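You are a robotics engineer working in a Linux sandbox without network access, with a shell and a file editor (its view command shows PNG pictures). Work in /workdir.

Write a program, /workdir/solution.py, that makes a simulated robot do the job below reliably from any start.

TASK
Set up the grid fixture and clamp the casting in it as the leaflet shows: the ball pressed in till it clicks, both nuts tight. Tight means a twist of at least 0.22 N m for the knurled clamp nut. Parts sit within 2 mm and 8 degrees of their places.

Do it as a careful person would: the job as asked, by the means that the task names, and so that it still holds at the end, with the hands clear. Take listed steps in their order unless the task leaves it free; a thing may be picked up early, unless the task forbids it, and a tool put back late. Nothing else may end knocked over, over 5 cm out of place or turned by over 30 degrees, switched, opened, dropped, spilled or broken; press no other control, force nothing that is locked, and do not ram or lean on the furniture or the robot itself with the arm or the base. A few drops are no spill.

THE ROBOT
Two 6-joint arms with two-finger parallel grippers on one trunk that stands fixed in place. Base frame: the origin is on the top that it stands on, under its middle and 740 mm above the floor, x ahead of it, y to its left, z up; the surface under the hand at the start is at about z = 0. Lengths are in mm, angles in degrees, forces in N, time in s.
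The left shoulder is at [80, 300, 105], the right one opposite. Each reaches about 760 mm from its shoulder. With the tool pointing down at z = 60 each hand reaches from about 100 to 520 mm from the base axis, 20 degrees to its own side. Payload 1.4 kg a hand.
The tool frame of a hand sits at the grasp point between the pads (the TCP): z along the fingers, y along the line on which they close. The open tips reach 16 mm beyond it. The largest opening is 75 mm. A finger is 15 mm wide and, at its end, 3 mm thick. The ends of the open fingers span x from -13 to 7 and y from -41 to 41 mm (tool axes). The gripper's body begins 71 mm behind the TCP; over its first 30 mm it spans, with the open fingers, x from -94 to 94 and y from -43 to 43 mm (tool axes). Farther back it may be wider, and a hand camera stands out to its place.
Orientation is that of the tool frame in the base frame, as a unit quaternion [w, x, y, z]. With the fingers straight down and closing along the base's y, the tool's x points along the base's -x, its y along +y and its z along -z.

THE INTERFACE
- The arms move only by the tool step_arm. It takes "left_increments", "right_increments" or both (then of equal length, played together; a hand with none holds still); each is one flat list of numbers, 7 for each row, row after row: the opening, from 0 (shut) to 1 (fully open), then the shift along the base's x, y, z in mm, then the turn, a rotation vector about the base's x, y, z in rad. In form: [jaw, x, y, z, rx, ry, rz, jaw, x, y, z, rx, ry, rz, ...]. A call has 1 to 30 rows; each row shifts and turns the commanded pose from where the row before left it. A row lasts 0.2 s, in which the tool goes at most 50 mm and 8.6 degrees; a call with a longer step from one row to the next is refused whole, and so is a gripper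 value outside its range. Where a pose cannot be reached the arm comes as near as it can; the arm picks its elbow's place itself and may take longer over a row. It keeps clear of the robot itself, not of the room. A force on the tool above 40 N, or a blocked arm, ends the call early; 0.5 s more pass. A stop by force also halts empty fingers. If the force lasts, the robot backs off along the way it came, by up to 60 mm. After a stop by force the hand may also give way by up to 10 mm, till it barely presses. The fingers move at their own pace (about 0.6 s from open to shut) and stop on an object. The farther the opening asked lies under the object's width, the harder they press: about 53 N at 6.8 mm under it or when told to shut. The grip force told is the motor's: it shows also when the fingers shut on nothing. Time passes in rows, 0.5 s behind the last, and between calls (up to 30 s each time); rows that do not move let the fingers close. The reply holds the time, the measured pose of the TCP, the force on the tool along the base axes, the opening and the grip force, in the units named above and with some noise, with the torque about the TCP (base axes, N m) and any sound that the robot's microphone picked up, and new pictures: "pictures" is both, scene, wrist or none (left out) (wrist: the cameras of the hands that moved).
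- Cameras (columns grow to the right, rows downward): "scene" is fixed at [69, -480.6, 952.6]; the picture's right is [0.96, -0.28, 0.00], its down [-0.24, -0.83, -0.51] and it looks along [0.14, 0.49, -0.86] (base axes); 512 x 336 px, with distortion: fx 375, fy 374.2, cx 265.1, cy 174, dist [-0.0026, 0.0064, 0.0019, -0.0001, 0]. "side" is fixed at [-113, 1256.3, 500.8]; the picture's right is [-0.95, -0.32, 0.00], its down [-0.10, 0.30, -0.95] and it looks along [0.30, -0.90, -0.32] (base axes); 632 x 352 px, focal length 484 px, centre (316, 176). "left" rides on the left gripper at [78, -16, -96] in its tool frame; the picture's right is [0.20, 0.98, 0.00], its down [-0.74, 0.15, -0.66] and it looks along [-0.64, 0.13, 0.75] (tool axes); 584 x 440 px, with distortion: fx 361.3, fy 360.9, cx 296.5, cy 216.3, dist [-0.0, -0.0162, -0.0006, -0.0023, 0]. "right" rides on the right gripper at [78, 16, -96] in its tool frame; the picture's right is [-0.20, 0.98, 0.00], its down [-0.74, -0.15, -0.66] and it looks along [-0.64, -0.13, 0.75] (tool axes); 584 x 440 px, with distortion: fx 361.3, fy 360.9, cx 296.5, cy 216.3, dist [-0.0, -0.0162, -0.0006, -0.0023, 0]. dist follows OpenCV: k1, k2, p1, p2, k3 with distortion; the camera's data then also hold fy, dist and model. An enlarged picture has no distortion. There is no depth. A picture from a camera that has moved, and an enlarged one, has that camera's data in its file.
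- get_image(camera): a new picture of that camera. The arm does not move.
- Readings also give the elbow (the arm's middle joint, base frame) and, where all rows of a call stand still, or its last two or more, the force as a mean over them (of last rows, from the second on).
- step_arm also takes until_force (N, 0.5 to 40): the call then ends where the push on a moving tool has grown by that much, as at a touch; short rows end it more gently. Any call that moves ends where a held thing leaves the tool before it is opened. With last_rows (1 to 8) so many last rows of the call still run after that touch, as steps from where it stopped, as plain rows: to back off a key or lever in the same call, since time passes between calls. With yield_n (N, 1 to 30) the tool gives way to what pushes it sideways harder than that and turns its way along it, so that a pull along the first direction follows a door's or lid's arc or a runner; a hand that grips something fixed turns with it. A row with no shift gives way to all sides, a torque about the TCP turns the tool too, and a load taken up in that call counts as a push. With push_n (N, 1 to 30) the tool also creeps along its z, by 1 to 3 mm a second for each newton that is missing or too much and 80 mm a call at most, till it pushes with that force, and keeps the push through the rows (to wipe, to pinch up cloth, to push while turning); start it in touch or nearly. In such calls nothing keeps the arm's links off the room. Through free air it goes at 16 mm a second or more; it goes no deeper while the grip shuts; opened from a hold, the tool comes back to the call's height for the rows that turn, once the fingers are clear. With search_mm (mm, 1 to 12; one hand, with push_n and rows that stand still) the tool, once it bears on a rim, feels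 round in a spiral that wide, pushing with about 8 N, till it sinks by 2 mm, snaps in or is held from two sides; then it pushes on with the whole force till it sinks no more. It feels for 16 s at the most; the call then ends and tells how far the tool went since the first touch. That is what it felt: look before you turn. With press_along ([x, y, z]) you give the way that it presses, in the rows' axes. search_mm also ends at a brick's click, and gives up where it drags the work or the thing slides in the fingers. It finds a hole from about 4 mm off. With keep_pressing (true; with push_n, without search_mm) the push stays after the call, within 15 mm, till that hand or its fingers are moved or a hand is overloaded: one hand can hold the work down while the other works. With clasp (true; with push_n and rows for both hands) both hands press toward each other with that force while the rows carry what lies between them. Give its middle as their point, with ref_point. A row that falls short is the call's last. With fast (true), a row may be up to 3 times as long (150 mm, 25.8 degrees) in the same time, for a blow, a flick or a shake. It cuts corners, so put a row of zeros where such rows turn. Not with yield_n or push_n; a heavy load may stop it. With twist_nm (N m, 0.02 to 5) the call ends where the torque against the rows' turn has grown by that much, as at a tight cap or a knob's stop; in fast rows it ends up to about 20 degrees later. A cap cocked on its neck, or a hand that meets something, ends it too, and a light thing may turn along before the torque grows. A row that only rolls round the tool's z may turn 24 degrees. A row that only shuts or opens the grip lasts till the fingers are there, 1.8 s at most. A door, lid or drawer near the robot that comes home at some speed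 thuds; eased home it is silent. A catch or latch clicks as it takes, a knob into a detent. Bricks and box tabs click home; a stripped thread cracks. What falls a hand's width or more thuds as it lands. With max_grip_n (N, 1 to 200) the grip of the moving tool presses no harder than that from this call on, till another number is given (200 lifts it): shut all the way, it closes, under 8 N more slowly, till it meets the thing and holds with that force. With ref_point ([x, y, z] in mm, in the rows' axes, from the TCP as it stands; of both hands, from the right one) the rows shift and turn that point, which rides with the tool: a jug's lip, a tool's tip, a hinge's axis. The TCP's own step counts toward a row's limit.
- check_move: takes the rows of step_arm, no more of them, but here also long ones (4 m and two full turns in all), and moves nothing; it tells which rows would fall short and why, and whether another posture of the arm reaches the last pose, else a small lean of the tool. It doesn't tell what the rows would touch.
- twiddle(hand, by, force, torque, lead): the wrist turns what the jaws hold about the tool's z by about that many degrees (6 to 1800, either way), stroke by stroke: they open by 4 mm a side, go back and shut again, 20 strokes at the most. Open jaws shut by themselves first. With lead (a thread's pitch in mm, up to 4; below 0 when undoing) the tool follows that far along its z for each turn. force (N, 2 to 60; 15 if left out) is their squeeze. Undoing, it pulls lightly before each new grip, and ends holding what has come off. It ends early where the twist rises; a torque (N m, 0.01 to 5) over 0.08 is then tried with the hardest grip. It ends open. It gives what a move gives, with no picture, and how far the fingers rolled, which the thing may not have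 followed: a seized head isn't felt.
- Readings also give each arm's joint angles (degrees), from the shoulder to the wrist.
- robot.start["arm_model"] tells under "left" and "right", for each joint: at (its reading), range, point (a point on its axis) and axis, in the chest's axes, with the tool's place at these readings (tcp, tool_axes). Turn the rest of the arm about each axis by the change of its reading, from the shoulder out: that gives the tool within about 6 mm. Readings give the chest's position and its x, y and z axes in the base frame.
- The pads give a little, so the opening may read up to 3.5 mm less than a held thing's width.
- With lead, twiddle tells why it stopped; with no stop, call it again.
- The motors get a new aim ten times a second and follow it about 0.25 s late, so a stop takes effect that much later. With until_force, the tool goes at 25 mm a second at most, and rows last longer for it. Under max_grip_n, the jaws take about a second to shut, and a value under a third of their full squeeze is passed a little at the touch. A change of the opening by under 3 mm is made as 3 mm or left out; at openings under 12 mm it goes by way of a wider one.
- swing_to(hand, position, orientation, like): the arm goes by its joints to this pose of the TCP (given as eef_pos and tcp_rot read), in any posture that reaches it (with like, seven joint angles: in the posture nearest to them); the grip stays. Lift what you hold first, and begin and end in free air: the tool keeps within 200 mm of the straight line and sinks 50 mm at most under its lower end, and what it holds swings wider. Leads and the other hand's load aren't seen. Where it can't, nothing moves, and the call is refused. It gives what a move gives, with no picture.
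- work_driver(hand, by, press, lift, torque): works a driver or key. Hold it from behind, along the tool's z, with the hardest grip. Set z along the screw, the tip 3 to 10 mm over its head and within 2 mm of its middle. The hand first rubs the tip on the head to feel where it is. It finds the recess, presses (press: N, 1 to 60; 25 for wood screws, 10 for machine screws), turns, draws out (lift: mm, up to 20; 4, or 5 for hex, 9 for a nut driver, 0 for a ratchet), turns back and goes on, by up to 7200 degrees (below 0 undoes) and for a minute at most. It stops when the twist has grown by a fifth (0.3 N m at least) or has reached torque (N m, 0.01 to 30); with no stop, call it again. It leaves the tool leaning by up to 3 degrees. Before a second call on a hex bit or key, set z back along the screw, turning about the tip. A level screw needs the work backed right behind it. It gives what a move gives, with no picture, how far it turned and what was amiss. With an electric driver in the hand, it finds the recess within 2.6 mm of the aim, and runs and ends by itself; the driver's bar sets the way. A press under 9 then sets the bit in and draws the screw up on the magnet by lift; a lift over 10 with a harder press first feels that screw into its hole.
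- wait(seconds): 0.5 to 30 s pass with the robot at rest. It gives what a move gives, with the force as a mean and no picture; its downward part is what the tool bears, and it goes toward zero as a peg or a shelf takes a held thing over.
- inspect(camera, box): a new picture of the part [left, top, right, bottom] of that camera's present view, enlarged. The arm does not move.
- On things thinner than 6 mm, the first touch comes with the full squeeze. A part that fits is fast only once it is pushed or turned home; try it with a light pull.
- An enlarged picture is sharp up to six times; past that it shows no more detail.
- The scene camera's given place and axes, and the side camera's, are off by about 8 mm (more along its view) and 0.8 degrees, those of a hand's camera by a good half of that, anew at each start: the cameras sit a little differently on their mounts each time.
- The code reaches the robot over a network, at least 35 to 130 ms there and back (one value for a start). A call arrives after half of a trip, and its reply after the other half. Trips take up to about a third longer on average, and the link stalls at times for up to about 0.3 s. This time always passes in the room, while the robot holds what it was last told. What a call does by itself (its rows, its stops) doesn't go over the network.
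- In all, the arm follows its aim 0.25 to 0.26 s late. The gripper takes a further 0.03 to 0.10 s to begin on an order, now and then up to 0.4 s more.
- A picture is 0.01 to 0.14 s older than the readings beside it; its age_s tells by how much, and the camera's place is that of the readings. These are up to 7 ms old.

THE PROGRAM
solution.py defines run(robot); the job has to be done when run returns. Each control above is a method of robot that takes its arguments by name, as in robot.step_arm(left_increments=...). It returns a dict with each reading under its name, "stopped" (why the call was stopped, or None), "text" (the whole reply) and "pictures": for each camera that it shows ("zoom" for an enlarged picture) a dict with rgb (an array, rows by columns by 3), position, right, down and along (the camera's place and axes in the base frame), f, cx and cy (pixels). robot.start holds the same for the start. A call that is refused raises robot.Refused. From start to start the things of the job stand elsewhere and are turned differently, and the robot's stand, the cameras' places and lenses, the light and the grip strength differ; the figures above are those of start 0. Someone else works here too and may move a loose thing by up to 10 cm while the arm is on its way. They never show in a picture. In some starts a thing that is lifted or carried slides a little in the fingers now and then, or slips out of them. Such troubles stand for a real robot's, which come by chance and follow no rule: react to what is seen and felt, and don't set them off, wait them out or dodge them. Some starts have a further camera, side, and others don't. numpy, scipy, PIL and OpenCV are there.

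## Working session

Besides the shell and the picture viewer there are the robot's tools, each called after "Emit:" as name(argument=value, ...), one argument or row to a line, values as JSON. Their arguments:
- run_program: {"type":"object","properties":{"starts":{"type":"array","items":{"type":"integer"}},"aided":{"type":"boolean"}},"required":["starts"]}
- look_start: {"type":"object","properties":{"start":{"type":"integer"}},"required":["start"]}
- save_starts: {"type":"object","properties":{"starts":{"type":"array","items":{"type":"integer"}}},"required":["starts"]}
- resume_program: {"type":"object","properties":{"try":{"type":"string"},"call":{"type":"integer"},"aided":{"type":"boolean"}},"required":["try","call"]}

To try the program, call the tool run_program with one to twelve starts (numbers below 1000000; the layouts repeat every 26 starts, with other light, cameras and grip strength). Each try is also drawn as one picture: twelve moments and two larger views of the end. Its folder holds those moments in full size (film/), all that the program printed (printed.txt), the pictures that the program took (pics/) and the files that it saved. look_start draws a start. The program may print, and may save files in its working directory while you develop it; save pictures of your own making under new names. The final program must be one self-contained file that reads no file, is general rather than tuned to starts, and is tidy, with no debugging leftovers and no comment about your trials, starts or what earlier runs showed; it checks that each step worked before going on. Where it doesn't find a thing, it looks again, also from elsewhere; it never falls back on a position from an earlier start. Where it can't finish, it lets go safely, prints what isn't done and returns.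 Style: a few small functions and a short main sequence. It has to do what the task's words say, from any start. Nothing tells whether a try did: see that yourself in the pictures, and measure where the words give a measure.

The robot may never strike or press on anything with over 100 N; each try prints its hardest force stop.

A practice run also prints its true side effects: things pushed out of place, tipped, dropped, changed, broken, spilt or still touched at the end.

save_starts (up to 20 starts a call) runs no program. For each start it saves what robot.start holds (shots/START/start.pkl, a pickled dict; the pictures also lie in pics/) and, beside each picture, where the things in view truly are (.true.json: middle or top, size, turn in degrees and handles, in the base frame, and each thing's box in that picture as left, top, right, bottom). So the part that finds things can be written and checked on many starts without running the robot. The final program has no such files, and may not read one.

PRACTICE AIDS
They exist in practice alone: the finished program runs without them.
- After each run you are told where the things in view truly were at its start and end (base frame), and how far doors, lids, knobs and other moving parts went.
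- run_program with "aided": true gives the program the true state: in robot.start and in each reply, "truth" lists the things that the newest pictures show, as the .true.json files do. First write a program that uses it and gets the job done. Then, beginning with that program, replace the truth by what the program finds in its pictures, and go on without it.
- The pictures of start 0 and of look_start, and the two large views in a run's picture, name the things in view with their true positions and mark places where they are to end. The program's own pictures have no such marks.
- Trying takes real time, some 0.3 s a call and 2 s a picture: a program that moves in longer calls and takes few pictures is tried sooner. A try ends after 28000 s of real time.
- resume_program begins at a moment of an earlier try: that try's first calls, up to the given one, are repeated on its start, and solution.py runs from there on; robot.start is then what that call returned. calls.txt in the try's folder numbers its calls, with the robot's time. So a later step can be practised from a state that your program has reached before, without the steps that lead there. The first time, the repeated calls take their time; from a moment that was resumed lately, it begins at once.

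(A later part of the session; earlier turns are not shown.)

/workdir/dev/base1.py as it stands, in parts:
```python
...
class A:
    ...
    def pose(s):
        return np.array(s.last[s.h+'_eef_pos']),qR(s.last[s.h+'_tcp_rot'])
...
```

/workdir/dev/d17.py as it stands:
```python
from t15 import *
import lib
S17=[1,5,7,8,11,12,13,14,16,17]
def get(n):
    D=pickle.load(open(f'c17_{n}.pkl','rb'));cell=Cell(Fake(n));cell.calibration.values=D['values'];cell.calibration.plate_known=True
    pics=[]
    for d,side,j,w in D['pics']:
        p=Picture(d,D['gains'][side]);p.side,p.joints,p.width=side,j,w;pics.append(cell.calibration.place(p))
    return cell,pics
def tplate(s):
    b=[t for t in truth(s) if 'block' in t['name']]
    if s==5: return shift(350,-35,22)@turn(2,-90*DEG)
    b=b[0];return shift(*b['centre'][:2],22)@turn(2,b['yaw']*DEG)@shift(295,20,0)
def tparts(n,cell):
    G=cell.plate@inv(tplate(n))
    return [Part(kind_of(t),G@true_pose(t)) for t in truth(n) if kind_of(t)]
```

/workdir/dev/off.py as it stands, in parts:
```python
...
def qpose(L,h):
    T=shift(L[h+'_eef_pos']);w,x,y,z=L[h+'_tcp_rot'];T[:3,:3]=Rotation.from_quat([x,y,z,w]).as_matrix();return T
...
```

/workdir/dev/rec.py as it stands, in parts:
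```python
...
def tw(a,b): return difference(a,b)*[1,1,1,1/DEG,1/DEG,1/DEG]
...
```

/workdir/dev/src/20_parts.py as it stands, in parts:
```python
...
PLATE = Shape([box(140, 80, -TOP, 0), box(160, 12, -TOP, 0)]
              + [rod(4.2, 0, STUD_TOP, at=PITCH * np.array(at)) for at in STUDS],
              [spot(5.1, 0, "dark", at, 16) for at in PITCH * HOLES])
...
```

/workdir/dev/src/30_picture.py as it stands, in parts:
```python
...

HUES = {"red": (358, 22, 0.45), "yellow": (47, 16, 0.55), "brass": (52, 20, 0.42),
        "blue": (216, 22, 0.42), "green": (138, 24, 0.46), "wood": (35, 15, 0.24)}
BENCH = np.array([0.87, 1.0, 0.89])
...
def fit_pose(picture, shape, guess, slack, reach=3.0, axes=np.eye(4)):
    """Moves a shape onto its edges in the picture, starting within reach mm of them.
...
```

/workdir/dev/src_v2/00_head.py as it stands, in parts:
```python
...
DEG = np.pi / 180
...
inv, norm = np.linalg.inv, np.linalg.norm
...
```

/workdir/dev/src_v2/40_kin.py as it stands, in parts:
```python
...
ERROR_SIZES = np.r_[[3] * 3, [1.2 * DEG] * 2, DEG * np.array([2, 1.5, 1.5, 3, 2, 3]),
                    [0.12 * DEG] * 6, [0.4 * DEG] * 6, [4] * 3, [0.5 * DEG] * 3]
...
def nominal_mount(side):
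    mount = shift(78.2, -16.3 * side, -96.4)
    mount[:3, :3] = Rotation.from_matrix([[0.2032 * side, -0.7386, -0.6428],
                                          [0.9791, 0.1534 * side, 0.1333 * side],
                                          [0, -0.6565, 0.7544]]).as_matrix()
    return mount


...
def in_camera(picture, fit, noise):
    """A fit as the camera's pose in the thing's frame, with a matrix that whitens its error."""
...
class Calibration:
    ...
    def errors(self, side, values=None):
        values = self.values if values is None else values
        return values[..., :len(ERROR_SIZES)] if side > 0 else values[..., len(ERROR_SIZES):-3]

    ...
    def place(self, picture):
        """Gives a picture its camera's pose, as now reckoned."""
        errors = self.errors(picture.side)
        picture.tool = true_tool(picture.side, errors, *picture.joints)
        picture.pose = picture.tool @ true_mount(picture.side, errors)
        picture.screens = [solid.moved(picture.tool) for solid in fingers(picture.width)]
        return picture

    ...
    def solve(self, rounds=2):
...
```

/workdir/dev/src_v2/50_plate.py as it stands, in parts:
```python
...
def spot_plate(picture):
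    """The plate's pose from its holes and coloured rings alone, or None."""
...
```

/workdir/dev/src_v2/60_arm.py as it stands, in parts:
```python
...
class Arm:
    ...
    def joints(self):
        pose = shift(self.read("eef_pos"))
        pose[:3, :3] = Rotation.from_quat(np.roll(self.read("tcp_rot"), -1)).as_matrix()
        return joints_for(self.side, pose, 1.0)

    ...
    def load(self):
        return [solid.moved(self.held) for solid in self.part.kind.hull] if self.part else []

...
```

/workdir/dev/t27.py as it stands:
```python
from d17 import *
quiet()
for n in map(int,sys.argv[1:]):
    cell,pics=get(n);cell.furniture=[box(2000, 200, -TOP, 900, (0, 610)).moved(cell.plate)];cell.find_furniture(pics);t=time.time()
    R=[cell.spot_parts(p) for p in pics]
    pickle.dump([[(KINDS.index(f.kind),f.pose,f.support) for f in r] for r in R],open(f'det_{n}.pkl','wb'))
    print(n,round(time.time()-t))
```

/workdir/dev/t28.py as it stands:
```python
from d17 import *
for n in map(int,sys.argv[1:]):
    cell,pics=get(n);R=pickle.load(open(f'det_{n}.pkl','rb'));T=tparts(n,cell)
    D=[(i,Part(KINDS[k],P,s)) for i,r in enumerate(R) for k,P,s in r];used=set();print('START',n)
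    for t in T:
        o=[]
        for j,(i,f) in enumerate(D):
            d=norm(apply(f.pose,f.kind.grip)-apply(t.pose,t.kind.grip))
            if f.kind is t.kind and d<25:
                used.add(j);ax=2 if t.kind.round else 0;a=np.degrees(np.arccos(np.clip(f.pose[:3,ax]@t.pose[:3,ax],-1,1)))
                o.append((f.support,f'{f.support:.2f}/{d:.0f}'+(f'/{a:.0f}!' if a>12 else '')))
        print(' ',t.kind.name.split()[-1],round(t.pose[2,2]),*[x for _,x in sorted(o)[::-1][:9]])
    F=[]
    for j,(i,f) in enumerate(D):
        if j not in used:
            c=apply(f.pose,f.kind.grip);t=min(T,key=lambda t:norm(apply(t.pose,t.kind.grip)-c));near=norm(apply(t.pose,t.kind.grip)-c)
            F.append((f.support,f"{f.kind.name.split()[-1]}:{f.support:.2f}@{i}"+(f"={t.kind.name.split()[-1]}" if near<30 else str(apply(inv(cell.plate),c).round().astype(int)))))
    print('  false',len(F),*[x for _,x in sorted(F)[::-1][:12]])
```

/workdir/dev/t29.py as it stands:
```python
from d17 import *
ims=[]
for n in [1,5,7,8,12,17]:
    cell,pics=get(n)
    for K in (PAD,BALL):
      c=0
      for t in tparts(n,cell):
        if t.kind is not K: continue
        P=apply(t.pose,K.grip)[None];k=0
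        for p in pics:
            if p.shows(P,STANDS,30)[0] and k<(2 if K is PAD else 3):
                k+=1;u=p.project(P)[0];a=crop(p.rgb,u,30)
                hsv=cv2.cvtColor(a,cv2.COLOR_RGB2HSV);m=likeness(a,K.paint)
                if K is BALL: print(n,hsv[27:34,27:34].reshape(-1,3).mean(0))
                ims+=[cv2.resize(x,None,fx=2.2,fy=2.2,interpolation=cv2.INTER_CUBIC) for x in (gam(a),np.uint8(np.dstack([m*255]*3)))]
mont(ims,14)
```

View /workdir/pics/m.png

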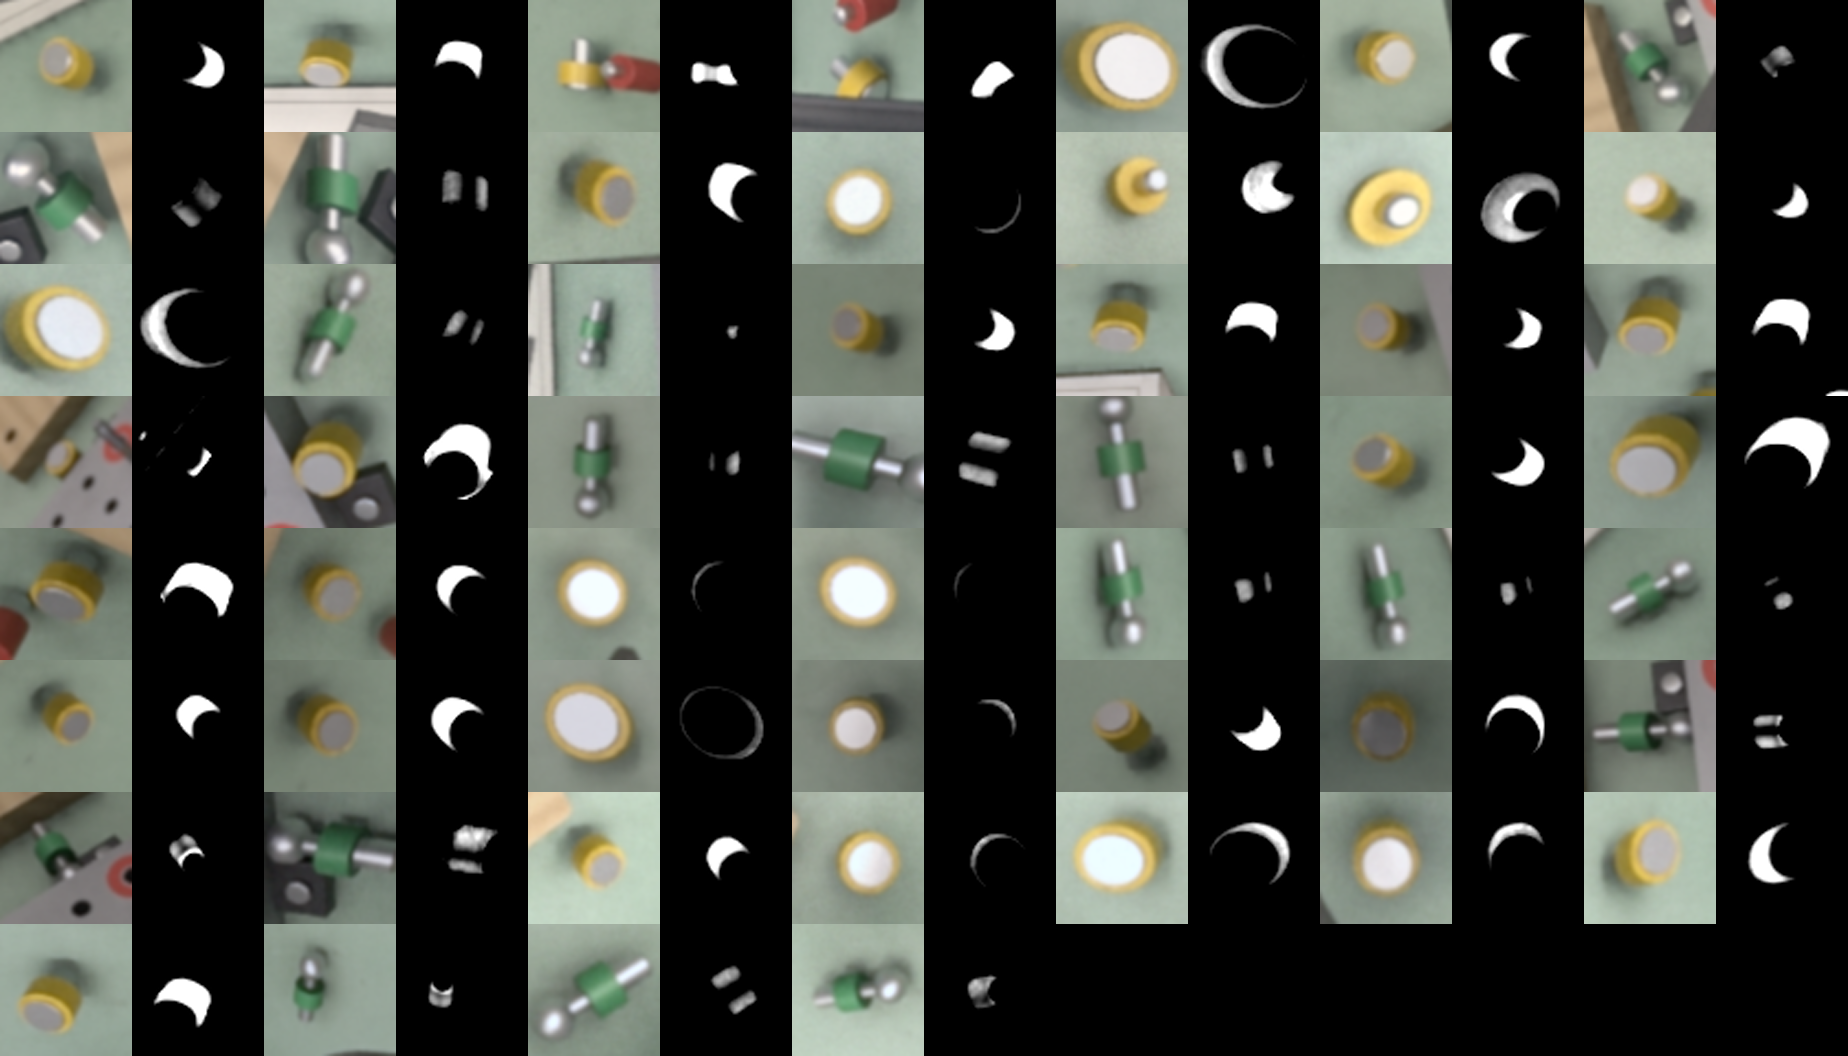

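```bash
cd /workdir/dev; sed -i 's/"yellow": (47, 16, 0.55)/"yellow": (52, 15, 0.38)/; s/"green": (138, 24, 0.46)/"green": (136, 24, 0.3)/; s/"red": (358, 22, 0.45)/"red": (358, 22, 0.36)/; s/"blue": (216, 22, 0.42)/"blue": (216, 22, 0.36)/;s/"brass": (52, 20, 0.42)/"brass": (54, 16, 0.36)/' src/30_picture.py; python3 t29.py >/dev/null; export OMP_NUM_THREADS=1 OPENBLAS_NUM_THREADS=1; (python3 t27.py 1 5 7 8 11 & python3 t27.py 12 13 14 16 17; wait) >/dev/null; python3 t28.py 1 5 7 8 11 12 13 14 16 17 | grep -v -e casting -e '^  clamp' -e '^  nut'
```

```text
START 1
  pad 1 0.81/2 0.66/0 0.65/2
  pad 0 0.77/12/90! 0.66/10/91! 0.57/11/90!
  pad 1 0.90/1 0.76/4 0.75/4 0.70/1
  pin 1 0.79/3 0.68/3
  pin 1 0.88/3 0.78/4
  post 1 0.79/1 0.78/1 0.76/4 0.72/3 0.53/4 0.35/13/90!
  post 1 0.77/3 0.77/2 0.71/1 0.70/1 0.49/4
  ball 0 0.82/1 0.77/1 0.74/1 0.68/2 0.67/1 0.63/3 0.48/4/172! 0.40/6/160!
  false 26 pad:0.42@21=nut pad:0.38@22=nut pad:0.35@25=nut pad:0.35@1=nut clamp:0.29@10[-283  -28    3] clamp:0.27@21[218  46 -15] clamp:0.26@0[282 107 -15] clamp:0.26@1[218  51 -15] clamp:0.25@0[216  49 -15] clamp:0.24@23[285 110 -15] clamp:0.22@19[107   5   7] nut:0.22@18=pad
START 5
  pad 1 0.74/2 0.64/8
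  pad -1 0.81/7 0.78/3
  pad 1 0.80/1 0.72/1 0.52/13/90! 0.47/14/90!
  pin 1 0.83/0 0.79/1 0.79/2 0.76/1 0.72/1 0.71/2 0.60/1 0.54/2 0.49/14/90!
  pin 1 0.90/1 0.85/1 0.76/1 0.64/1
  post 1 0.74/4 0.72/2 0.72/1 0.67/1
  post 1 0.67/9 0.47/6
  ball 0 0.64/1 0.57/3 0.55/1 0.55/5
  false 29 pad:0.43@11=nut pad:0.41@13=nut pad:0.39@23=nut pad:0.38@27=nut clamp:0.36@13[-330  106  -15] post:0.35@6[114  -8   9] clamp:0.34@2[ 78 -32   7] pad:0.34@3=nut clamp:0.30@12[-312   -8    3] clamp:0.27@22[318 134 -15] nut:0.27@16=pad nut:0.24@16=pad
START 7
  pad 1 0.63/1 0.60/1 0.60/1 0.59/14/90! 0.54/20/180!
  pad 1 0.66/1 0.59/1 0.57/2 0.48/2 0.37/1
  pad 1 0.71/1 0.66/1 0.61/1 0.58/1 0.53/1 0.53/11/90!
  pin 1 0.74/21/90! 0.72/0 0.70/1 0.69/1 0.65/1 0.64/0
  pin 1 0.74/4 0.68/6 0.48/6
  post 1 0.69/8 0.69/6
  post 1 0.62/4 0.58/5 0.52/2
  ball 0 0.75/0 0.74/2 0.65/0
  false 48 pad:0.57@5[-120  -29   21] pad:0.44@11=nut pad:0.43@1=nut pad:0.42@9=nut pad:0.41@5=nut post:0.37@19[130   7   9] pad:0.34@18=nut pad:0.32@21=nut clamp:0.32@2[-138 -263  -15] clamp:0.30@5[ 194 -231  -15] pad:0.30@3=nut nut:0.30@10=pad
START 8
  pad 1 0.78/2 0.71/2 0.66/1 0.63/2 0.46/11/90!
  pad 1 0.81/1 0.75/2
  pad 1 0.93/0 0.88/15/180! 0.82/2 0.77/0 0.76/1 0.75/1 0.72/0 0.72/1 0.56/0
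  pin 1 0.77/2
  pin 1 0.76/2 0.76/2 0.52/18/90!
  post 1 0.79/2 0.78/4 0.72/2
  post 1 0.78/2 0.70/2 0.68/2
  ball 0 0.72/1 0.68/2 0.60/1 0.59/3 0.58/12/90! 0.53/1 0.51/2
  false 38 pad:0.83@18[-62  -6  11] pad:0.56@2=nut pad:0.51@5=nut pad:0.48@1=nut post:0.46@21[ 364 -519  -13] pad:0.43@0=nut pad:0.41@13=nut pad:0.39@0=nut post:0.39@23[ 443 -623  -13] pad:0.36@19=nut pad:0.32@20=nut clamp:0.30@21[ 282 -197  -15]
START 11
  pad -1 0.78/1 0.75/1 0.69/1
  pad 1 0.75/0 0.68/1 0.67/1 0.57/21/180! 0.56/1
  pad 1 0.80/15/180! 0.78/1 0.78/1 0.75/0 0.74/1 0.72/1 0.70/1 0.68/0 0.68/0
  pin 1 0.79/1 0.70/0
  pin 1 0.80/1 0.75/0
  post 1 0.81/1 0.73/1
  post 1 0.75/0 0.74/0 0.72/1 0.67/1
  ball 0 0.79/0 0.72/1 0.65/3
  false 39 pad:1.00@5[60 -4 21] post:0.56@22[ 404 -473  -13] pad:0.49@21=nut post:0.48@22[ 441 -478  -13] pad:0.45@21=nut clamp:0.34@0[294  70 -15] clamp:0.32@5[-6 26  7] pad:0.32@24=nut pad:0.31@23=nut nut:0.30@9=pad clamp:0.28@23[306  70 -15] nut:0.26@3=pad
START 12
  pad 1 0.88/1 0.79/12/90! 0.70/1 0.65/10/90! 0.64/3
  pad 1 0.97/2 0.89/0 0.85/1 0.82/1 0.72/1 0.70/1 0.66/1 0.52/1
  pad 1 0.86/1 0.74/1 0.70/12/90! 0.57/1
  pin 1 0.88/1 0.86/1 0.79/0 0.78/0 0.77/0 0.63/1
  pin 1 0.76/0 0.76/1 0.63/1 0.55/17/90!
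  post 1 0.84/0 0.76/1 0.70/0 0.68/1 0.66/0 0.57/1 0.50/1 0.38/22/90! 0.33/4
  post 1 0.66/2
  ball 0 0.81/5/90! 0.78/4/90! 0.68/7/90! 0.67/4/82! 0.62/4/90! 0.52/7/83!
  false 40 pad:0.48@19=nut pad:0.47@20=nut pad:0.42@7=nut pad:0.42@24=nut pad:0.41@2=nut pad:0.34@21=nut pad:0.32@5=nut nut:0.31@14=pad clamp:0.30@1[298  86 -15] clamp:0.29@20[271 111 -15] nut:0.27@14=pad clamp:0.24@0[294 104 -15]
START 13
  pad 1 0.68/2 0.67/2
  pad 1 0.73/2 0.70/1 0.69/1 0.65/1 0.63/1 0.28/11/90!
  pad 1 0.74/2 0.52/2
  pin 1 0.75/2
  pin 1 0.79/1 0.73/1 0.66/3 0.49/15/90!
  post 1 0.74/1 0.68/0
  post 1 0.73/2 0.73/1 0.49/23/90! 0.45/25/90! 0.43/20/90! 0.41/5
  ball 0 0.68/1 0.60/1 0.58/0
  false 37 post:0.53@2[-75 115 -13] pad:0.42@1=nut clamp:0.38@17[  29 -224  -15] pad:0.38@22=nut pad:0.36@0=nut pad:0.36@21=nut pad:0.35@25=nut clamp:0.34@12[  60 -160  -15] pad:0.33@23=nut clamp:0.31@13[  74 -152  -15] pad:0.30@23=nut clamp:0.28@5[  72 -153  -15]
START 14
  pad 1 0.83/16/180! 0.74/1 0.69/2
  pad 1 0.67/1 0.67/1
  pad 1 0.87/1 0.77/1 0.74/1 0.64/1 0.61/1 0.35/3
  pin 1 0.82/1 0.80/1 0.44/3
  pin 1 0.80/1 0.73/1 0.43/13/90!
  post 1 0.87/2 0.85/2 0.64/0 0.63/0
  post 1 0.75/0 0.71/2 0.70/1
  ball 0 0.80/1 0.78/3 0.75/1 0.75/1 0.74/1 0.73/2 0.68/0 0.65/1/173! 0.64/1
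  false 38 post:0.56@18[ 378 -498  -13] pad:0.53@9=nut pad:0.47@19=nut pad:0.39@21=nut pad:0.36@20=nut clamp:0.35@20[ 434 -326  -15] pad:0.34@20=nut pad:0.34@22=nut pad:0.33@19=nut clamp:0.32@5[ 109 -282  -15] clamp:0.32@1[  88 -143  -15] clamp:0.30@20[ 171 -285  -15]
START 16
  pad 1 0.84/1 0.84/1 0.76/1 0.70/1 0.70/0 0.67/2 0.61/0 0.51/22/180!
  pad 1 0.81/1 0.70/1 0.68/0 0.58/3 0.58/2 0.42/1
  pad 1 0.75/1 0.74/1 0.70/0
  pin 1 0.84/1 0.84/3 0.78/2 0.74/0
  pin 1 0.80/1
  post 1 0.81/1 0.78/1 0.76/1 0.73/3 0.49/22/90!
  post 1 0.76/3
  ball 0 0.84/1 0.77/1 0.75/1 0.73/1 0.72/1 0.66/2 0.31/3/155!
  false 60 post:0.71@2=pad pin:0.71@2[-188   74   -1] ball:0.58@2[50 72  9] pad:0.57@2[-105   56   21] post:0.55@2[118 -48   9] post:0.55@21[ 445 -521  -13] pad:0.51@9=nut pad:0.50@2[-49 -47  21] pad:0.46@2[ 64 -42  11] pad:0.46@1=nut pad:0.44@18[ 395 -418  -11] pad:0.43@2[  7 -65  11]
START 17
  pad 1 0.79/16/180! 0.75/5 0.55/17/90! 0.54/16/90!
  pad 1 0.83/1 0.82/1 0.82/1 0.80/1 0.74/3 0.67/1 0.63/21 0.55/13/90!
  pad 1 0.82/2 0.67/0 0.66/1 0.65/15 0.64/2 0.63/15 0.38/16/180! 0.35/17/180!
  pin 1 0.85/1 0.84/18 0.82/1 0.78/3 0.66/8 0.58/1 0.36/4 0.27/6
  pin 1 0.80/4 0.70/3
  post 1 0.75/2 0.70/2 0.64/20
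  post 1 0.72/1 0.70/1 0.65/8
  ball 0 0.85/14 0.83/16 0.78/2 0.71/2 0.58/4
  false 73 pin:0.62@12[ -80 -117   -1] pad:0.61@7=nut post:0.56@14[136  12   9] ball:0.54@14[100 -48   9] pad:0.54@10[ 13 -21   7] pad:0.53@10[-44  15  11] pad:0.51@12[-181  127  -11] pin:0.50@6[-22  34   9] pad:0.49@24=nut pad:0.48@14[-53   7  11] pad:0.46@26=nut pad:0.46@14[  8 -23  11]
```

View /workdir/pics/m.png

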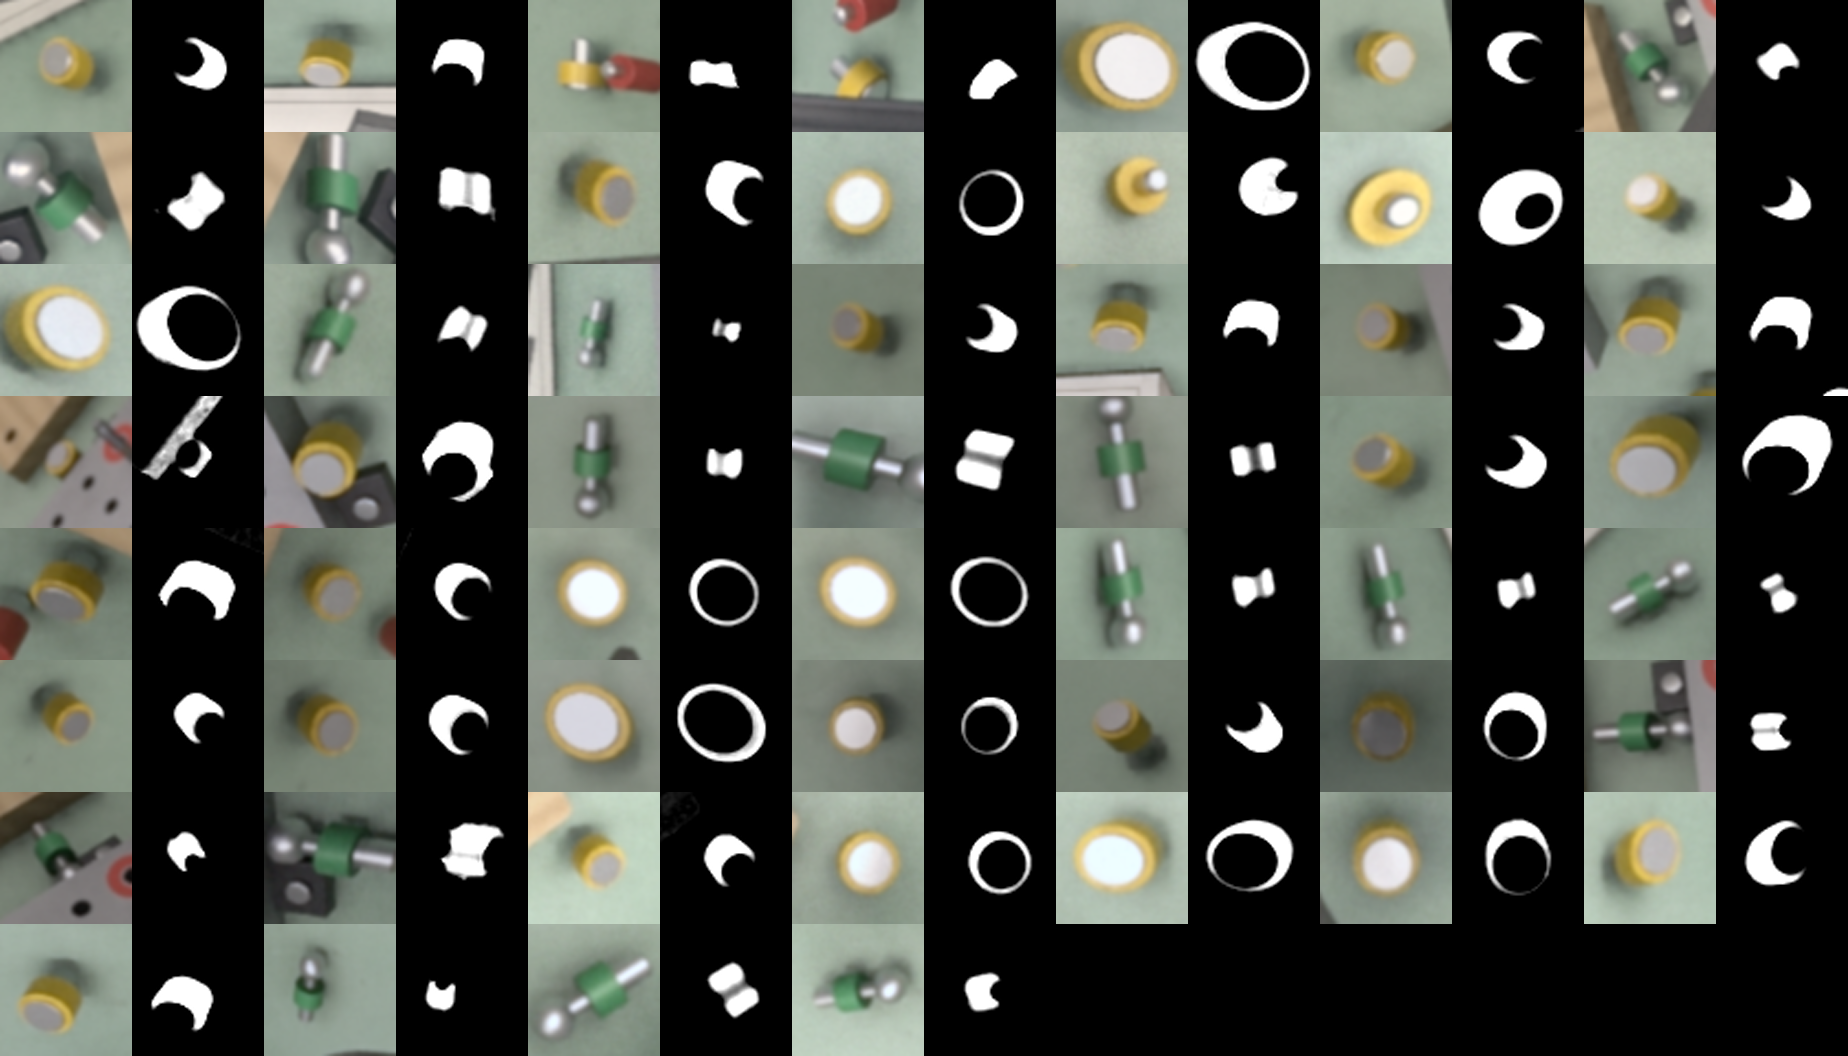

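```bash
cd /workdir/dev; cat > t30.py <<'E'
from d17 import *
for n in map(int,sys.argv[1:]):
    cell,pics=get(n);L=load(f'017_start{n}');idx=[i for i,l in enumerate(L) if l[0]=='get_image']
    for i,p in enumerate(pics):
        g=spot_plate(p);h='left' if p.side>0 else 'right';r=L[idx[i]][2];r0=L[idx[i]-1][2]
        s=f"{i} {h} q{np.round(p.joints[0]/DEG)} moved{np.array(r[h+'_eef_pos'])-r0[h+'_eef_pos']} age {r['pictures'][h].get('age_s')}"
        if g is not None:
            f=fit_pose(p,PLATE,g,[5]*3+[2*DEG]*3,1.5);s+=f" sup {f.support:.2f} {tw(f.pose,cell.plate)}"
        print(s)
E
python3 t30.py 16 17
```

```text
Traceback (most recent call last):
  File "/workdir/dev/t30.py", line 6, in <module>
    s=f"{i} {h} q{np.round(p.joints[0]/DEG)} moved{np.array(r[h+'_eef_pos'])-r0[h+'_eef_pos']} age {r['pictures'][h].get('age_s')}"
                                                            ~^^^^^^^^^^^^^^
KeyError: 'right_eef_pos'
```

```bash
cd /workdir/dev; cat > t30.py <<'E'
from d17 import *
for n in map(int,sys.argv[1:]):
    cell,pics=get(n);L=load(f'017_start{n}');idx=[i for i,l in enumerate(L) if l[0]=='get_image']
    print(L[idx[0]][2].keys(),L[idx[0]][2]['text'],[ (k,v) for k,v in list(L[idx[0]][2]['pictures'].values())[0].items() if k!='rgb'])
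    for i,p in enumerate(pics):
        g=spot_plate(p);h='left' if p.side>0 else 'right';d=L[idx[i]][2]['pictures'][h];r0=L[idx[i]-1][2]
        C=qpose(r0,h)@nominal_mount(p.side)
        s=f"{i} {idx[i]} {h[0]} q{np.round(p.joints[0]/DEG).astype(int)} moved{np.array(d['position'])-C[:3,3]} {np.degrees(norm(np.array(d['along'])-C[:3,2])):.2f}"
        if g is not None:
            f=fit_pose(p,PLATE,g,[5]*3+[2*DEG]*3,1.5);s+=f" sup {f.support:.2f} {tw(f.pose,cell.plate)}"
        print(s)
E
python3 t30.py 16 17
```

```text
dict_keys(['stopped', 'text', 'taken', 'pictures']) taken [('position', array([ 233.9, -101.5,  319.5])), ('right', array([0.94, 0.  , 0.35])), ('down', array([-0.08, -0.97,  0.23])), ('along', array([ 0.34, -0.25, -0.91])), ('f', 361.3), ('cx', 296.5), ('cy', 216.3), ('fy', 360.9), ('dist', array([-0.  , -0.02, -0.  , -0.  ,  0.  ])), ('model', 'radial'), ('age_s', 0.032)]
0 5 r q[ 18 -25 117  61 -19  96] moved[ 1.62 -0.58 -0.58] 0.06 sup 1.00 [-0.38  0.12  0.04  0.01  0.1   0.02]
1 8 r q[  9 -27 117  59 -22  89] moved[ 1.84 -0.86 -0.87] 0.10 sup 1.00 [ 0.13 -0.37  0.09 -0.05  0.03 -0.  ]
2 12 r q[ 85 -39 130  83  58 -59] moved[ 2.1  -0.38 -0.6 ] 0.13 sup 1.00 [ -2.19 -24.48 -13.11  -1.02   2.    -3.61]
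3 15 r q[   0   12   87   80  -28 -107] moved[ 1.83 -0.82 -0.69] 0.09 sup 1.00 [ 0.36  0.33 -0.18  0.04  0.   -0.02]
4 18 r q[58 -3 98 73 29 97] moved[ 1.77 -0.75 -0.91] 0.09 sup 1.00 [ 0.08  0.12  0.09  0.   -0.02 -0.  ]
5 21 r q[ 46  23  82  78  28 -82] moved[ 1.59 -0.41 -1.16] 0.05 sup 1.00 [-0.14 -0.12  0.13 -0.05 -0.04  0.01]
6 25 l q[-29  10  76  73  27  14] moved[ 1.41 -0.43  0.31] 0.04 sup 1.00 [-0.25 -0.61 -0.77  0.    0.17 -0.04]
7 28 l q[-68 -26 137  17 -33  95] moved[ 1.52 -0.51  0.43] 0.03 sup 1.00 [-0.13 -0.08  0.02  0.03  0.01 -0.01]
8 32 l q[ -70    0  113   23  -28 -104] moved[ 1.1  -0.4   0.56] 0.12 sup 1.00 [-0.33  0.05  0.03 -0.01  0.04  0.02]
9 36 l q[-71  37  45  82 -40 101] moved[ 1.34 -0.51  0.36] 0.13 sup 1.00 [ 0.18  0.39  0.07  0.11 -0.02  0.04]
10 39 l q[-64  45  37  80 -24 -56] moved[ 1.53 -0.13  0.54] 0.16 sup 1.00 [ 0.08  0.06  0.16  0.   -0.01  0.08]
11 42 l q[ -22   -3  105   37   42 -112] moved[ 1.13 -0.54  0.58] 0.13 sup 1.00 [ 0.18  0.25  0.01  0.01  0.01 -0.07]
12 45 l q[ -36   43   39   76   24 -108] moved[ 1.   -0.72  0.72] 0.11 sup 1.00 [-0.19 -0.27 -0.09 -0.01  0.09 -0.05]
13 50 r q[ 58  19  78  74 -37  70] moved[ 1.75 -0.67 -0.71] 0.02
14 53 r q[ 47   4  96  79 -39  56] moved[ 1.83 -0.7  -0.87] 0.02
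15 56 r q[ 56  36  50  68 -16 107] moved[ 1.43 -0.73 -0.87] 0.03
16 62 l q[-67  13  84  64  37 -73] moved[ 1.07 -0.29  0.41] 0.07
17 65 l q[ -60   41   50   53   36 -113] moved[ 1.19 -0.08  0.55] 0.09
18 70 r q[-50  -5  99  76 -32  60] moved[ 1.98 -0.82 -1.02] 0.13
19 73 r q[-21  27  71  55 -32 105] moved[ 1.83 -0.62 -0.66] 0.06
20 76 r q[-12  43  48  64 -37 107] moved[ 1.57 -0.99 -0.82] 0.11
21 79 r q[-39  33  51  74  -8 109] moved[ 1.95 -0.63 -0.89] 0.05
dict_keys(['stopped', 'text', 'taken', 'pictures']) taken [('position', array([ 235.3, -103.1,  321.1])), ('right', array([ 0.94, -0.01,  0.35])), ('down', array([-0.09, -0.97,  0.23])), ('along', array([ 0.34, -0.25, -0.91])), ('f', 361.3), ('cx', 296.5), ('cy', 216.3), ('fy', 360.9), ('dist', array([-0.  , -0.02, -0.  , -0.  ,  0.  ])), ('model', 'radial'), ('age_s', 0.034)]
0 5 r q[ 18 -25 117  61 -20  96] moved[ 1.56 -0.87 -0.98] 0.11 sup 0.99 [0.15 0.57 0.19 0.15 0.1  0.11]
1 8 r q[  8 -23 111  70  -7 103] moved[ 1.76 -0.65 -0.93] 0.04 sup 1.00 [-0.43 -0.07  0.26  0.08  0.07 -0.08]
2 12 r q[  68  -24  128   75   45 -105] moved[ 1.72 -0.5  -0.73] 0.01 sup 1.00 [-0.   -0.21  0.2  -0.01  0.15 -0.  ]
3 15 r q[ -18  -31  109   83  -17 -112] moved[ 2.01 -0.74 -0.83] 0.06 sup 1.00 [ 0.28  0.31 -0.35  0.05  0.02  0.07]
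4 18 r q[ 67 -32 117  82  31 105] moved[ 1.67 -0.82 -0.56] 0.06 sup 1.00 [ 0.31  0.12 -0.06 -0.02 -0.07  0.01]
5 21 r q[-39 -43 138  67 -46  59] moved[ 1.7  -0.59 -0.92] 0.04 sup 1.00 [-0.26 -0.36 -0.04 -0.08  0.07 -0.09]
6 25 l q[-46   2  92  54  27 -22] moved[ 1.54 -0.3   0.56] 0.09
7 28 l q[-67  21  55  74 -15 101] moved[ 1.18 -0.25  0.49] 0.04 sup 1.00 [ 0.54  0.09  2.    0.19 -0.12  0.14]
8 32 l q[ -40   60   22   77   44 -106] moved[ 1.02 -0.52  0.54] 0.08 sup 1.00 [ 3.78  2.64 -1.31  0.54  0.27  0.55]
9 35 l q[ -70   -7  131   -3   -7 -101] moved[ 1.32 -0.69  0.18] 0.09 sup 1.00 [ 0.08  1.04 -1.63  0.24  0.09  0.18]
10 39 l q[-56 -17 123  23   0 103] moved[ 1.61 -0.46  0.47] 0.17 sup 1.00 [ 7.96 -4.13 13.43 -0.01 -0.18  0.57]
11 42 l q[-76  31  53  72 -16 -39] moved[ 1.3  -0.24  0.58] 0.17 sup 1.00 [ 0.17 -0.34 -0.71 -0.1   0.06 -0.06]
12 45 l q[-35 -12 136   2  47 -84] moved[ 1.44 -0.56  0.37] 0.07 sup 1.00 [17.43 -5.64 24.33 -1.19 -1.5   0.58]
13 48 l q[-51  47  33  80  22  39] moved[ 1.59 -0.47  0.5 ] 0.06 sup 1.00 [-1.11 -0.15  0.11 -0.03 -0.01 -0.21]
14 51 l q[ -62    9   77   55    8 -105] moved[ 1.07 -0.87  0.45] 0.12 sup 1.00 [ 5.89 -6.57 16.49 -1.54 -0.82  0.21]
15 56 r q[ 60  23  69  66 -27  80] moved[ 1.58 -0.9  -0.96] 0.06
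16 59 r q[ 44  51  32  70 -40 100] moved[ 1.76 -0.59 -0.88] 0.04
17 64 l q[ 24  20  80  72  42 -65] moved[ 1.75 -0.7   0.39] 0.01
18 68 r q[ 63  25  71  79 -43  60] moved[ 1.51 -0.83 -0.99] 0.13
19 71 r q[ 35  29  62  54 -10  90] moved[ 1.53 -0.78 -0.56] 0.03
20 74 r q[ 56 -14 100  79 -17  65] moved[ 1.72 -0.52 -0.9 ] 0.11
21 78 l q[-58  21  82  80  47 -65] moved[ 1.55 -0.37  0.57] 0.04
22 82 r q[ 35  22  70  69  27 -93] moved[ 2.02 -0.68 -0.88] 0.04
23 85 r q[  2  16  82  68  36 -88] moved[ 1.95 -0.77 -0.83] 0.02
24 88 r q[ -52  -34  116   77   20 -101] moved[ 1.85 -0.72 -0.64] 0.06
25 91 r q[-18  15  80  70  30 -87] moved[ 1.74 -1.07 -0.95] 0.07
26 94 r q[-69 -23 110  76  24 -88] moved[ 1.9  -1.05 -0.69] 0.07
27 97 r q[ -30   33   55   71   26 -100] moved[ 1.87 -1.02 -0.83] 0.05
28 100 r q[-51  18  79  75  37 -79] moved[ 1.75 -0.8  -0.86] 0.04
29 103 r q[ -43   32   56   65   23 -112] moved[ 1.92 -0.46 -0.71] 0.06
```

```bash
cd /workdir/dev; grep plate ../runs/017_start17/notes.txt;  grep plate ../runs/017_start16/notes.txt | head -8; cat > t31.py <<'E'
from d17 import *
for n in map(int,sys.argv[1:]):
    cell,pics=get(n);C=cell.calibration;V=[];C.priors[-3:]=C.values[-3:]
    L=load(f'017_start{n}');idx=[i for i,l in enumerate(L) if l[0]=='get_image']
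    for i,p in enumerate(pics):
        g=spot_plate(p)
        if g is not None:
            f=fit_pose(p,PLATE,g,[5]*3+[2*DEG]*3,1.5);C.views[p.side].append((*p.joints,*in_camera(p,f,C.NOISE)));V.append((i,p,f.pose,inv(p.pose)@f.pose))
    C.solve(30)
    for i,p,_,rel in V:
        h='left' if p.side>0 else 'right';r=L[idx[i]-1][2]
        C.place(p);print(i,tw(p.pose@rel,cell.plate),np.round(p.joints[0]/DEG,1),r[h+'_joint angles'],p.joints[1],r[h+'_wrist_force'])
    for s in (1,-1): print(C.errors(s)/ERROR_SIZES)
E
python3 t31.py 16 17
```

```text
[5 0] plate right 0.99 680 [ 348.4  -229.05    7.39    1.79    0.17  -91.36]
[8 0] plate right 1.0 577 [ 3.67 -3.37  0.09 -0.52 -0.33 -0.39]
[12 0] plate right 1.0 631 [-0.39  0.77 -2.23 -0.21  1.64 -0.44]
[15 0] plate right 1.0 604 [-0.15  2.6  -0.86  0.66  0.71  0.46]
[18 0] plate right 1.0 629 [ 1.94  0.47  1.53  0.11 -0.43 -0.06]
[21 0] plate right 1.0 608 [-0.47 -0.78 -0.29 -0.13  0.14 -0.13]
[28 0] plate left 1.0 668 [  7.77 -29.83  24.76  -5.51   0.14   2.73]
[35 0] plate left 1.0 623 [ -1.37  21.33 -29.53   2.4    1.11   0.67]
[42 0] plate left 0.98 655 [ -3.32 -18.54   5.6   -1.85   0.37  -0.62]
[45 0] plate left 1.0 678 [12.6  -9.11 27.42 -1.91 -1.79  0.23]
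[48 0] plate left 1.0 657 [-5.62 -3.62  3.56 -0.43 -0.23 -0.55]
[51 0] plate left 1.0 643 [ 5.79 -6.95 17.11 -1.67 -0.84  0.18]
[5 0] plate right 1.0 579 [ 404.19 -135.08  -15.49   -1.91    4.29  -45.33]
[8 0] plate right 1.0 639 [ 0.84 -1.21  1.07 -0.11 -0.25 -0.13]
[12 0] plate right 1.0 651 [ -3.56 -37.3  -22.29  -2.54   3.09  -4.1 ]
[15 0] plate right 1.0 603 [-2.9  15.17  5.37  0.57  0.4   1.15]
[18 0] plate right 1.0 657 [-1.99  8.36 10.09  0.02 -2.44  0.05]
[21 0] plate right 1.0 486 [ 1.35  5.92  6.77  0.86 -1.95  1.42]
[28 0] plate left 1.0 684 [-30.73  -7.61  17.69  -2.72  -0.43   0.63]
[32 0] plate left 1.0 581 [ -6.95 -13.1   -2.82  -0.56   0.88  -0.7 ]
0 [-0.38  0.12  0.05  0.01  0.09  0.02] [ 18.  -25.4 117.3  60.8 -19.4  96. ] [18.0, -25.4, 0.0, 117.2, 60.9, 70.6, 95.9] [ 0.35  1.    0.32 -0.9  -1.    0.96] [-0.8, -0.9, 0.6]
1 [ 0.13 -0.37  0.09 -0.05  0.03  0.  ] [  9.2 -27.1 117.4  58.5 -22.1  88.6] [9.2, -27.0, 0.0, 117.4, 58.6, 67.8, 88.5] [-0.85 -1.    0.32 -0.92 -1.   -1.  ] [1.0, 1.0, 0.6]
2 [ -2.22 -24.48 -13.12  -1.01   2.01  -3.61] [ 84.7 -38.7 129.6  82.8  58.4 -59. ] [84.8, -38.8, 0.0, 129.6, 82.7, 148.4, -59.1] [-0.65  1.    1.    0.5  -1.   -0.65] [-2.3, -0.8, 1.1]
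3 [ 0.36  0.33 -0.18  0.04 -0.   -0.02] [  -0.3   12.4   86.6   80.   -28.4 -106.6] [-0.3, 12.4, 0.0, 86.6, 80.0, 61.6, -106.6] [-0.92  1.   -0.89 -1.   -1.   -1.  ] [-3.7, 0.8, -1.9]
4 [ 0.08  0.12  0.09  0.   -0.02 -0.  ] [58.3 -3.2 98.1 73.  28.6 97.4] [58.3, -3.3, 0.0, 98.2, 72.9, 118.7, 97.5] [ 1.   -1.    1.   -0.36  1.    1.  ] [1.9, 2.2, 1.0]
5 [-0.14 -0.12  0.13 -0.05 -0.04  0.01] [ 46.3  23.   82.4  78.3  27.9 -81.6] [46.4, 23.0, 0.0, 82.5, 78.2, 117.9, -81.5] [-0.62  1.    0.13 -0.89 -1.   -0.93] [-3.1, -1.8, -2.5]
6 [ 0.09 -0.44 -0.47 -0.05  0.04 -0.  ] [-28.8   9.8  76.5  72.6  26.8  14. ] [28.8, 9.7, 0.0, 76.6, 72.5, 63.2, -13.9] [-0.85  1.   -1.    0.75  0.61  0.51] [-2.5, 1.3, -1.7]
7 [-0.17 -0.1   0.05  0.03  0.   -0.02] [-68.5 -25.5 137.2  17.3 -33.4  95.3] [68.5, -25.4, 0.0, 137.2, 17.2, 123.5, -95.3] [-0.62 -1.    1.   -1.   -1.    1.  ] [0.7, -2.0, 1.8]
8 [-0.35  0.07  0.15  0.    0.04  0.05] [ -70.1   -0.3  112.7   23.2  -27.7 -104.2] [70.1, -0.2, 0.0, 112.7, 23.2, 117.6, 104.1] [-0.49  1.   -1.    1.    1.   -0.82] [-1.7, 3.7, -0.5]
9 [0.25 0.34 0.1  0.06 0.04 0.04] [-71.4  37.1  45.1  82.1 -39.5 101.4] [71.4, 37.1, 0.0, 45.1, 82.1, 129.5, -101.3] [-0.7   1.    0.5  -0.67 -1.    1.  ] [-0.3, 5.2, -2.0]
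10 [ 0.03  0.12  0.08 -0.   -0.01  0.08] [-64.   45.   36.7  80.  -23.5 -55.6] [64.0, 45.0, 0.0, 36.6, 80.1, 113.4, 55.5] [ 0.92  1.   -1.    1.    1.   -1.  ] [-2.9, 4.3, -2.8]
11 [ 0.13  0.34 -0.07  0.03 -0.04 -0.07] [ -22.    -3.3  105.3   36.9   41.9 -112.5] [22.1, -3.4, 0.0, 105.3, 36.9, 48.2, 112.6] [ 1. -1.  1. -1.  1. -1.] [2.8, -1.1, 1.9]
12 [-0.11 -0.18  0.01 -0.04  0.05 -0.05] [ -36.3   42.8   39.2   76.4   23.5 -107.8] [36.3, 42.9, 0.0, 39.0, 76.6, 66.6, 107.8] [-0.3  1.  -1.   1.  -1.   1. ] [-4.2, 2.9, -3.6]
[ 0.36 -0.35  0.01  0.01 -0.56  1.16  0.16  0.43  0.62 -0.61 -0.07 -1.35 -0.15  0.16  0.23  0.67 -0.66  0.    0.46  0.15  0.46 -1.23  0.    0.71  0.44  0.86 -1.06 -0.27
 -0.53]
[-0.36  0.35 -0.14  0.16 -0.37  1.37  0.21 -0.26 -1.22  0.71 -0.21 -1.05 -0.45 -0.25 -0.2  -0.3  -0.25  0.    0.32 -0.05 -0.25 -0.27  0.   -0.49 -0.03  0.54  0.57 -0.5
 -0.3 ]
0 [0.09 0.57 0.14 0.15 0.11 0.11] [ 17.5 -25.4 116.8  61.1 -19.6  96.1] [17.6, -25.4, 0.0, 116.9, 61.0, 70.5, 96.1] [ 1.    0.97  1.   -1.   -0.59  0.86] [0.3, -0.6, 1.4]
1 [-0.42 -0.06  0.26  0.07  0.06 -0.08] [  7.6 -22.7 111.1  70.5  -7.5 103.3] [7.6, -22.8, 0.0, 111.2, 70.4, 82.6, 103.3] [-0.05  1.   -1.    1.    1.    1.  ] [-2.1, 0.5, -2.4]
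2 [ 0.   -0.23  0.15  0.    0.12  0.  ] [  67.6  -24.3  128.1   75.2   45.5 -104.7] [67.5, -24.2, 0.0, 128.1, 75.1, 135.4, -104.7] [-0.66  1.    1.   -1.    1.    1.  ] [-0.4, -0.2, 0.8]
3 [ 0.29  0.3  -0.36  0.05  0.03  0.07] [ -18.1  -30.7  109.3   82.6  -16.6 -111.7] [-18.1, -30.7, 0.0, 109.3, 82.7, 73.3, -111.8] [-0.96 -0.25 -1.    1.   -1.   -0.56] [0.2, 1.2, -0.9]
4 [ 0.3   0.09 -0.09 -0.01 -0.09  0.02] [ 66.6 -32.1 116.9  82.1  31.2 105.4] [66.5, -32.0, 0.0, 116.8, 82.1, 121.1, 105.3] [-1.    0.33 -1.    0.96  0.13 -0.76] [0.6, -0.8, -0.7]
5 [-0.19 -0.39 -0.03 -0.07  0.07 -0.08] [-38.8 -43.2 138.   67.4 -45.8  59.3] [-38.8, -43.2, 0.0, 138.0, 67.3, 44.2, 59.3] [-0.66  0.7   1.   -1.   -1.   -0.33] [1.5, -0.3, 1.3]
7 [-0.45 -0.31 -0.25 -0.03 -0.02 -0.03] [-67.   20.6  55.2  74.2 -14.6 100.7] [67.0, 20.5, 0.0, 55.2, 74.2, 104.6, -100.7] [-0.81  0.59  0.44 -0.23 -1.    1.  ] [-1.1, 3.5, -3.6]
8 [ 0.93 -0.91  0.4   0.11  0.57 -0.15] [ -40.3   60.1   22.4   76.7   43.9 -105.7] [40.3, 59.9, 0.0, 22.7, 76.5, 46.1, 105.7] [ 0.8 -1.  -1.   1.   1.  -1. ] [-1.0, 0.0, -0.7]
9 [ -6.43  15.25 -25.73   2.34   0.97   0.27] [ -70.    -7.2  130.8   -2.6   -6.7 -100.8] [70.0, -7.2, 0.0, 130.7, -2.4, 96.7, 100.9] [-1. -1.  1. -1. -1.  1.] [2.4, -3.7, 1.9]
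10 [0.28 0.08 0.27 0.14 0.04 0.29] [-55.6 -16.7 123.2  22.9   0.5 102.6] [55.6, -16.7, 0.0, 123.2, 23.0, 89.4, -102.7] [ 0.32  1.   -1.    0.87  0.51  1.  ] [-1.2, 2.1, -0.3]
11 [0.2  1.72 0.46 0.02 0.02 0.1 ] [-76.2  31.   52.6  72.4 -16.2 -38.7] [76.2, 30.9, 0.0, 52.7, 72.3, 106.1, 38.6] [-1.    1.    0.2  -0.01 -1.   -1.  ] [-0.1, 3.6, -1.4]
12 [ 0.14  0.45  0.54  0.05 -0.09  0.01] [-34.8 -12.4 135.9   2.   46.9 -83.9] [34.8, -12.5, 0.0, 136.0, 1.9, 43.1, 84.0] [ 0.63 -1.    1.   -1.    1.   -1.  ] [2.9, -2.3, 1.0]
13 [-0.59 -0.6  -0.71 -0.13 -0.14 -0.1 ] [-50.8  47.2  32.9  79.6  21.5  38.7] [50.8, 47.3, 0.0, 32.8, 79.7, 68.5, -38.6] [-0.83 -0.57  1.   -1.   -1.    1.  ] [-0.1, 1.1, -0.5]
14 [ 0.01 -0.08  0.16 -0.19  0.14  0.  ] [ -61.7    9.1   76.8   54.7    8.4 -104.7] [61.7, 9.1, 0.0, 76.8, 54.7, 81.7, 104.8] [-1. -1.  1. -1. -1. -1.] [2.5, -3.2, 1.7]
[-0.02  0.21  0.55  0.35 -0.08 -0.04  0.83 -0.36  1.05  0.01  1.24 -1.54 -0.61 -1.11  0.17  0.77 -0.52  0.   -0.29  0.02 -0.31 -0.67  0.   -0.23 -0.28 -0.9   0.65 -0.25
  0.15]
[ 0.02 -0.21 -0.95  0.04 -0.7  -0.12 -0.05  0.55  0.55  0.1  -0.49 -1.46  0.12 -0.12  0.22 -0.46 -0.36  0.    0.06  0.09  0.43 -0.4   0.    0.67  0.61  0.11  0.88 -0.48
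 -0.74]
```

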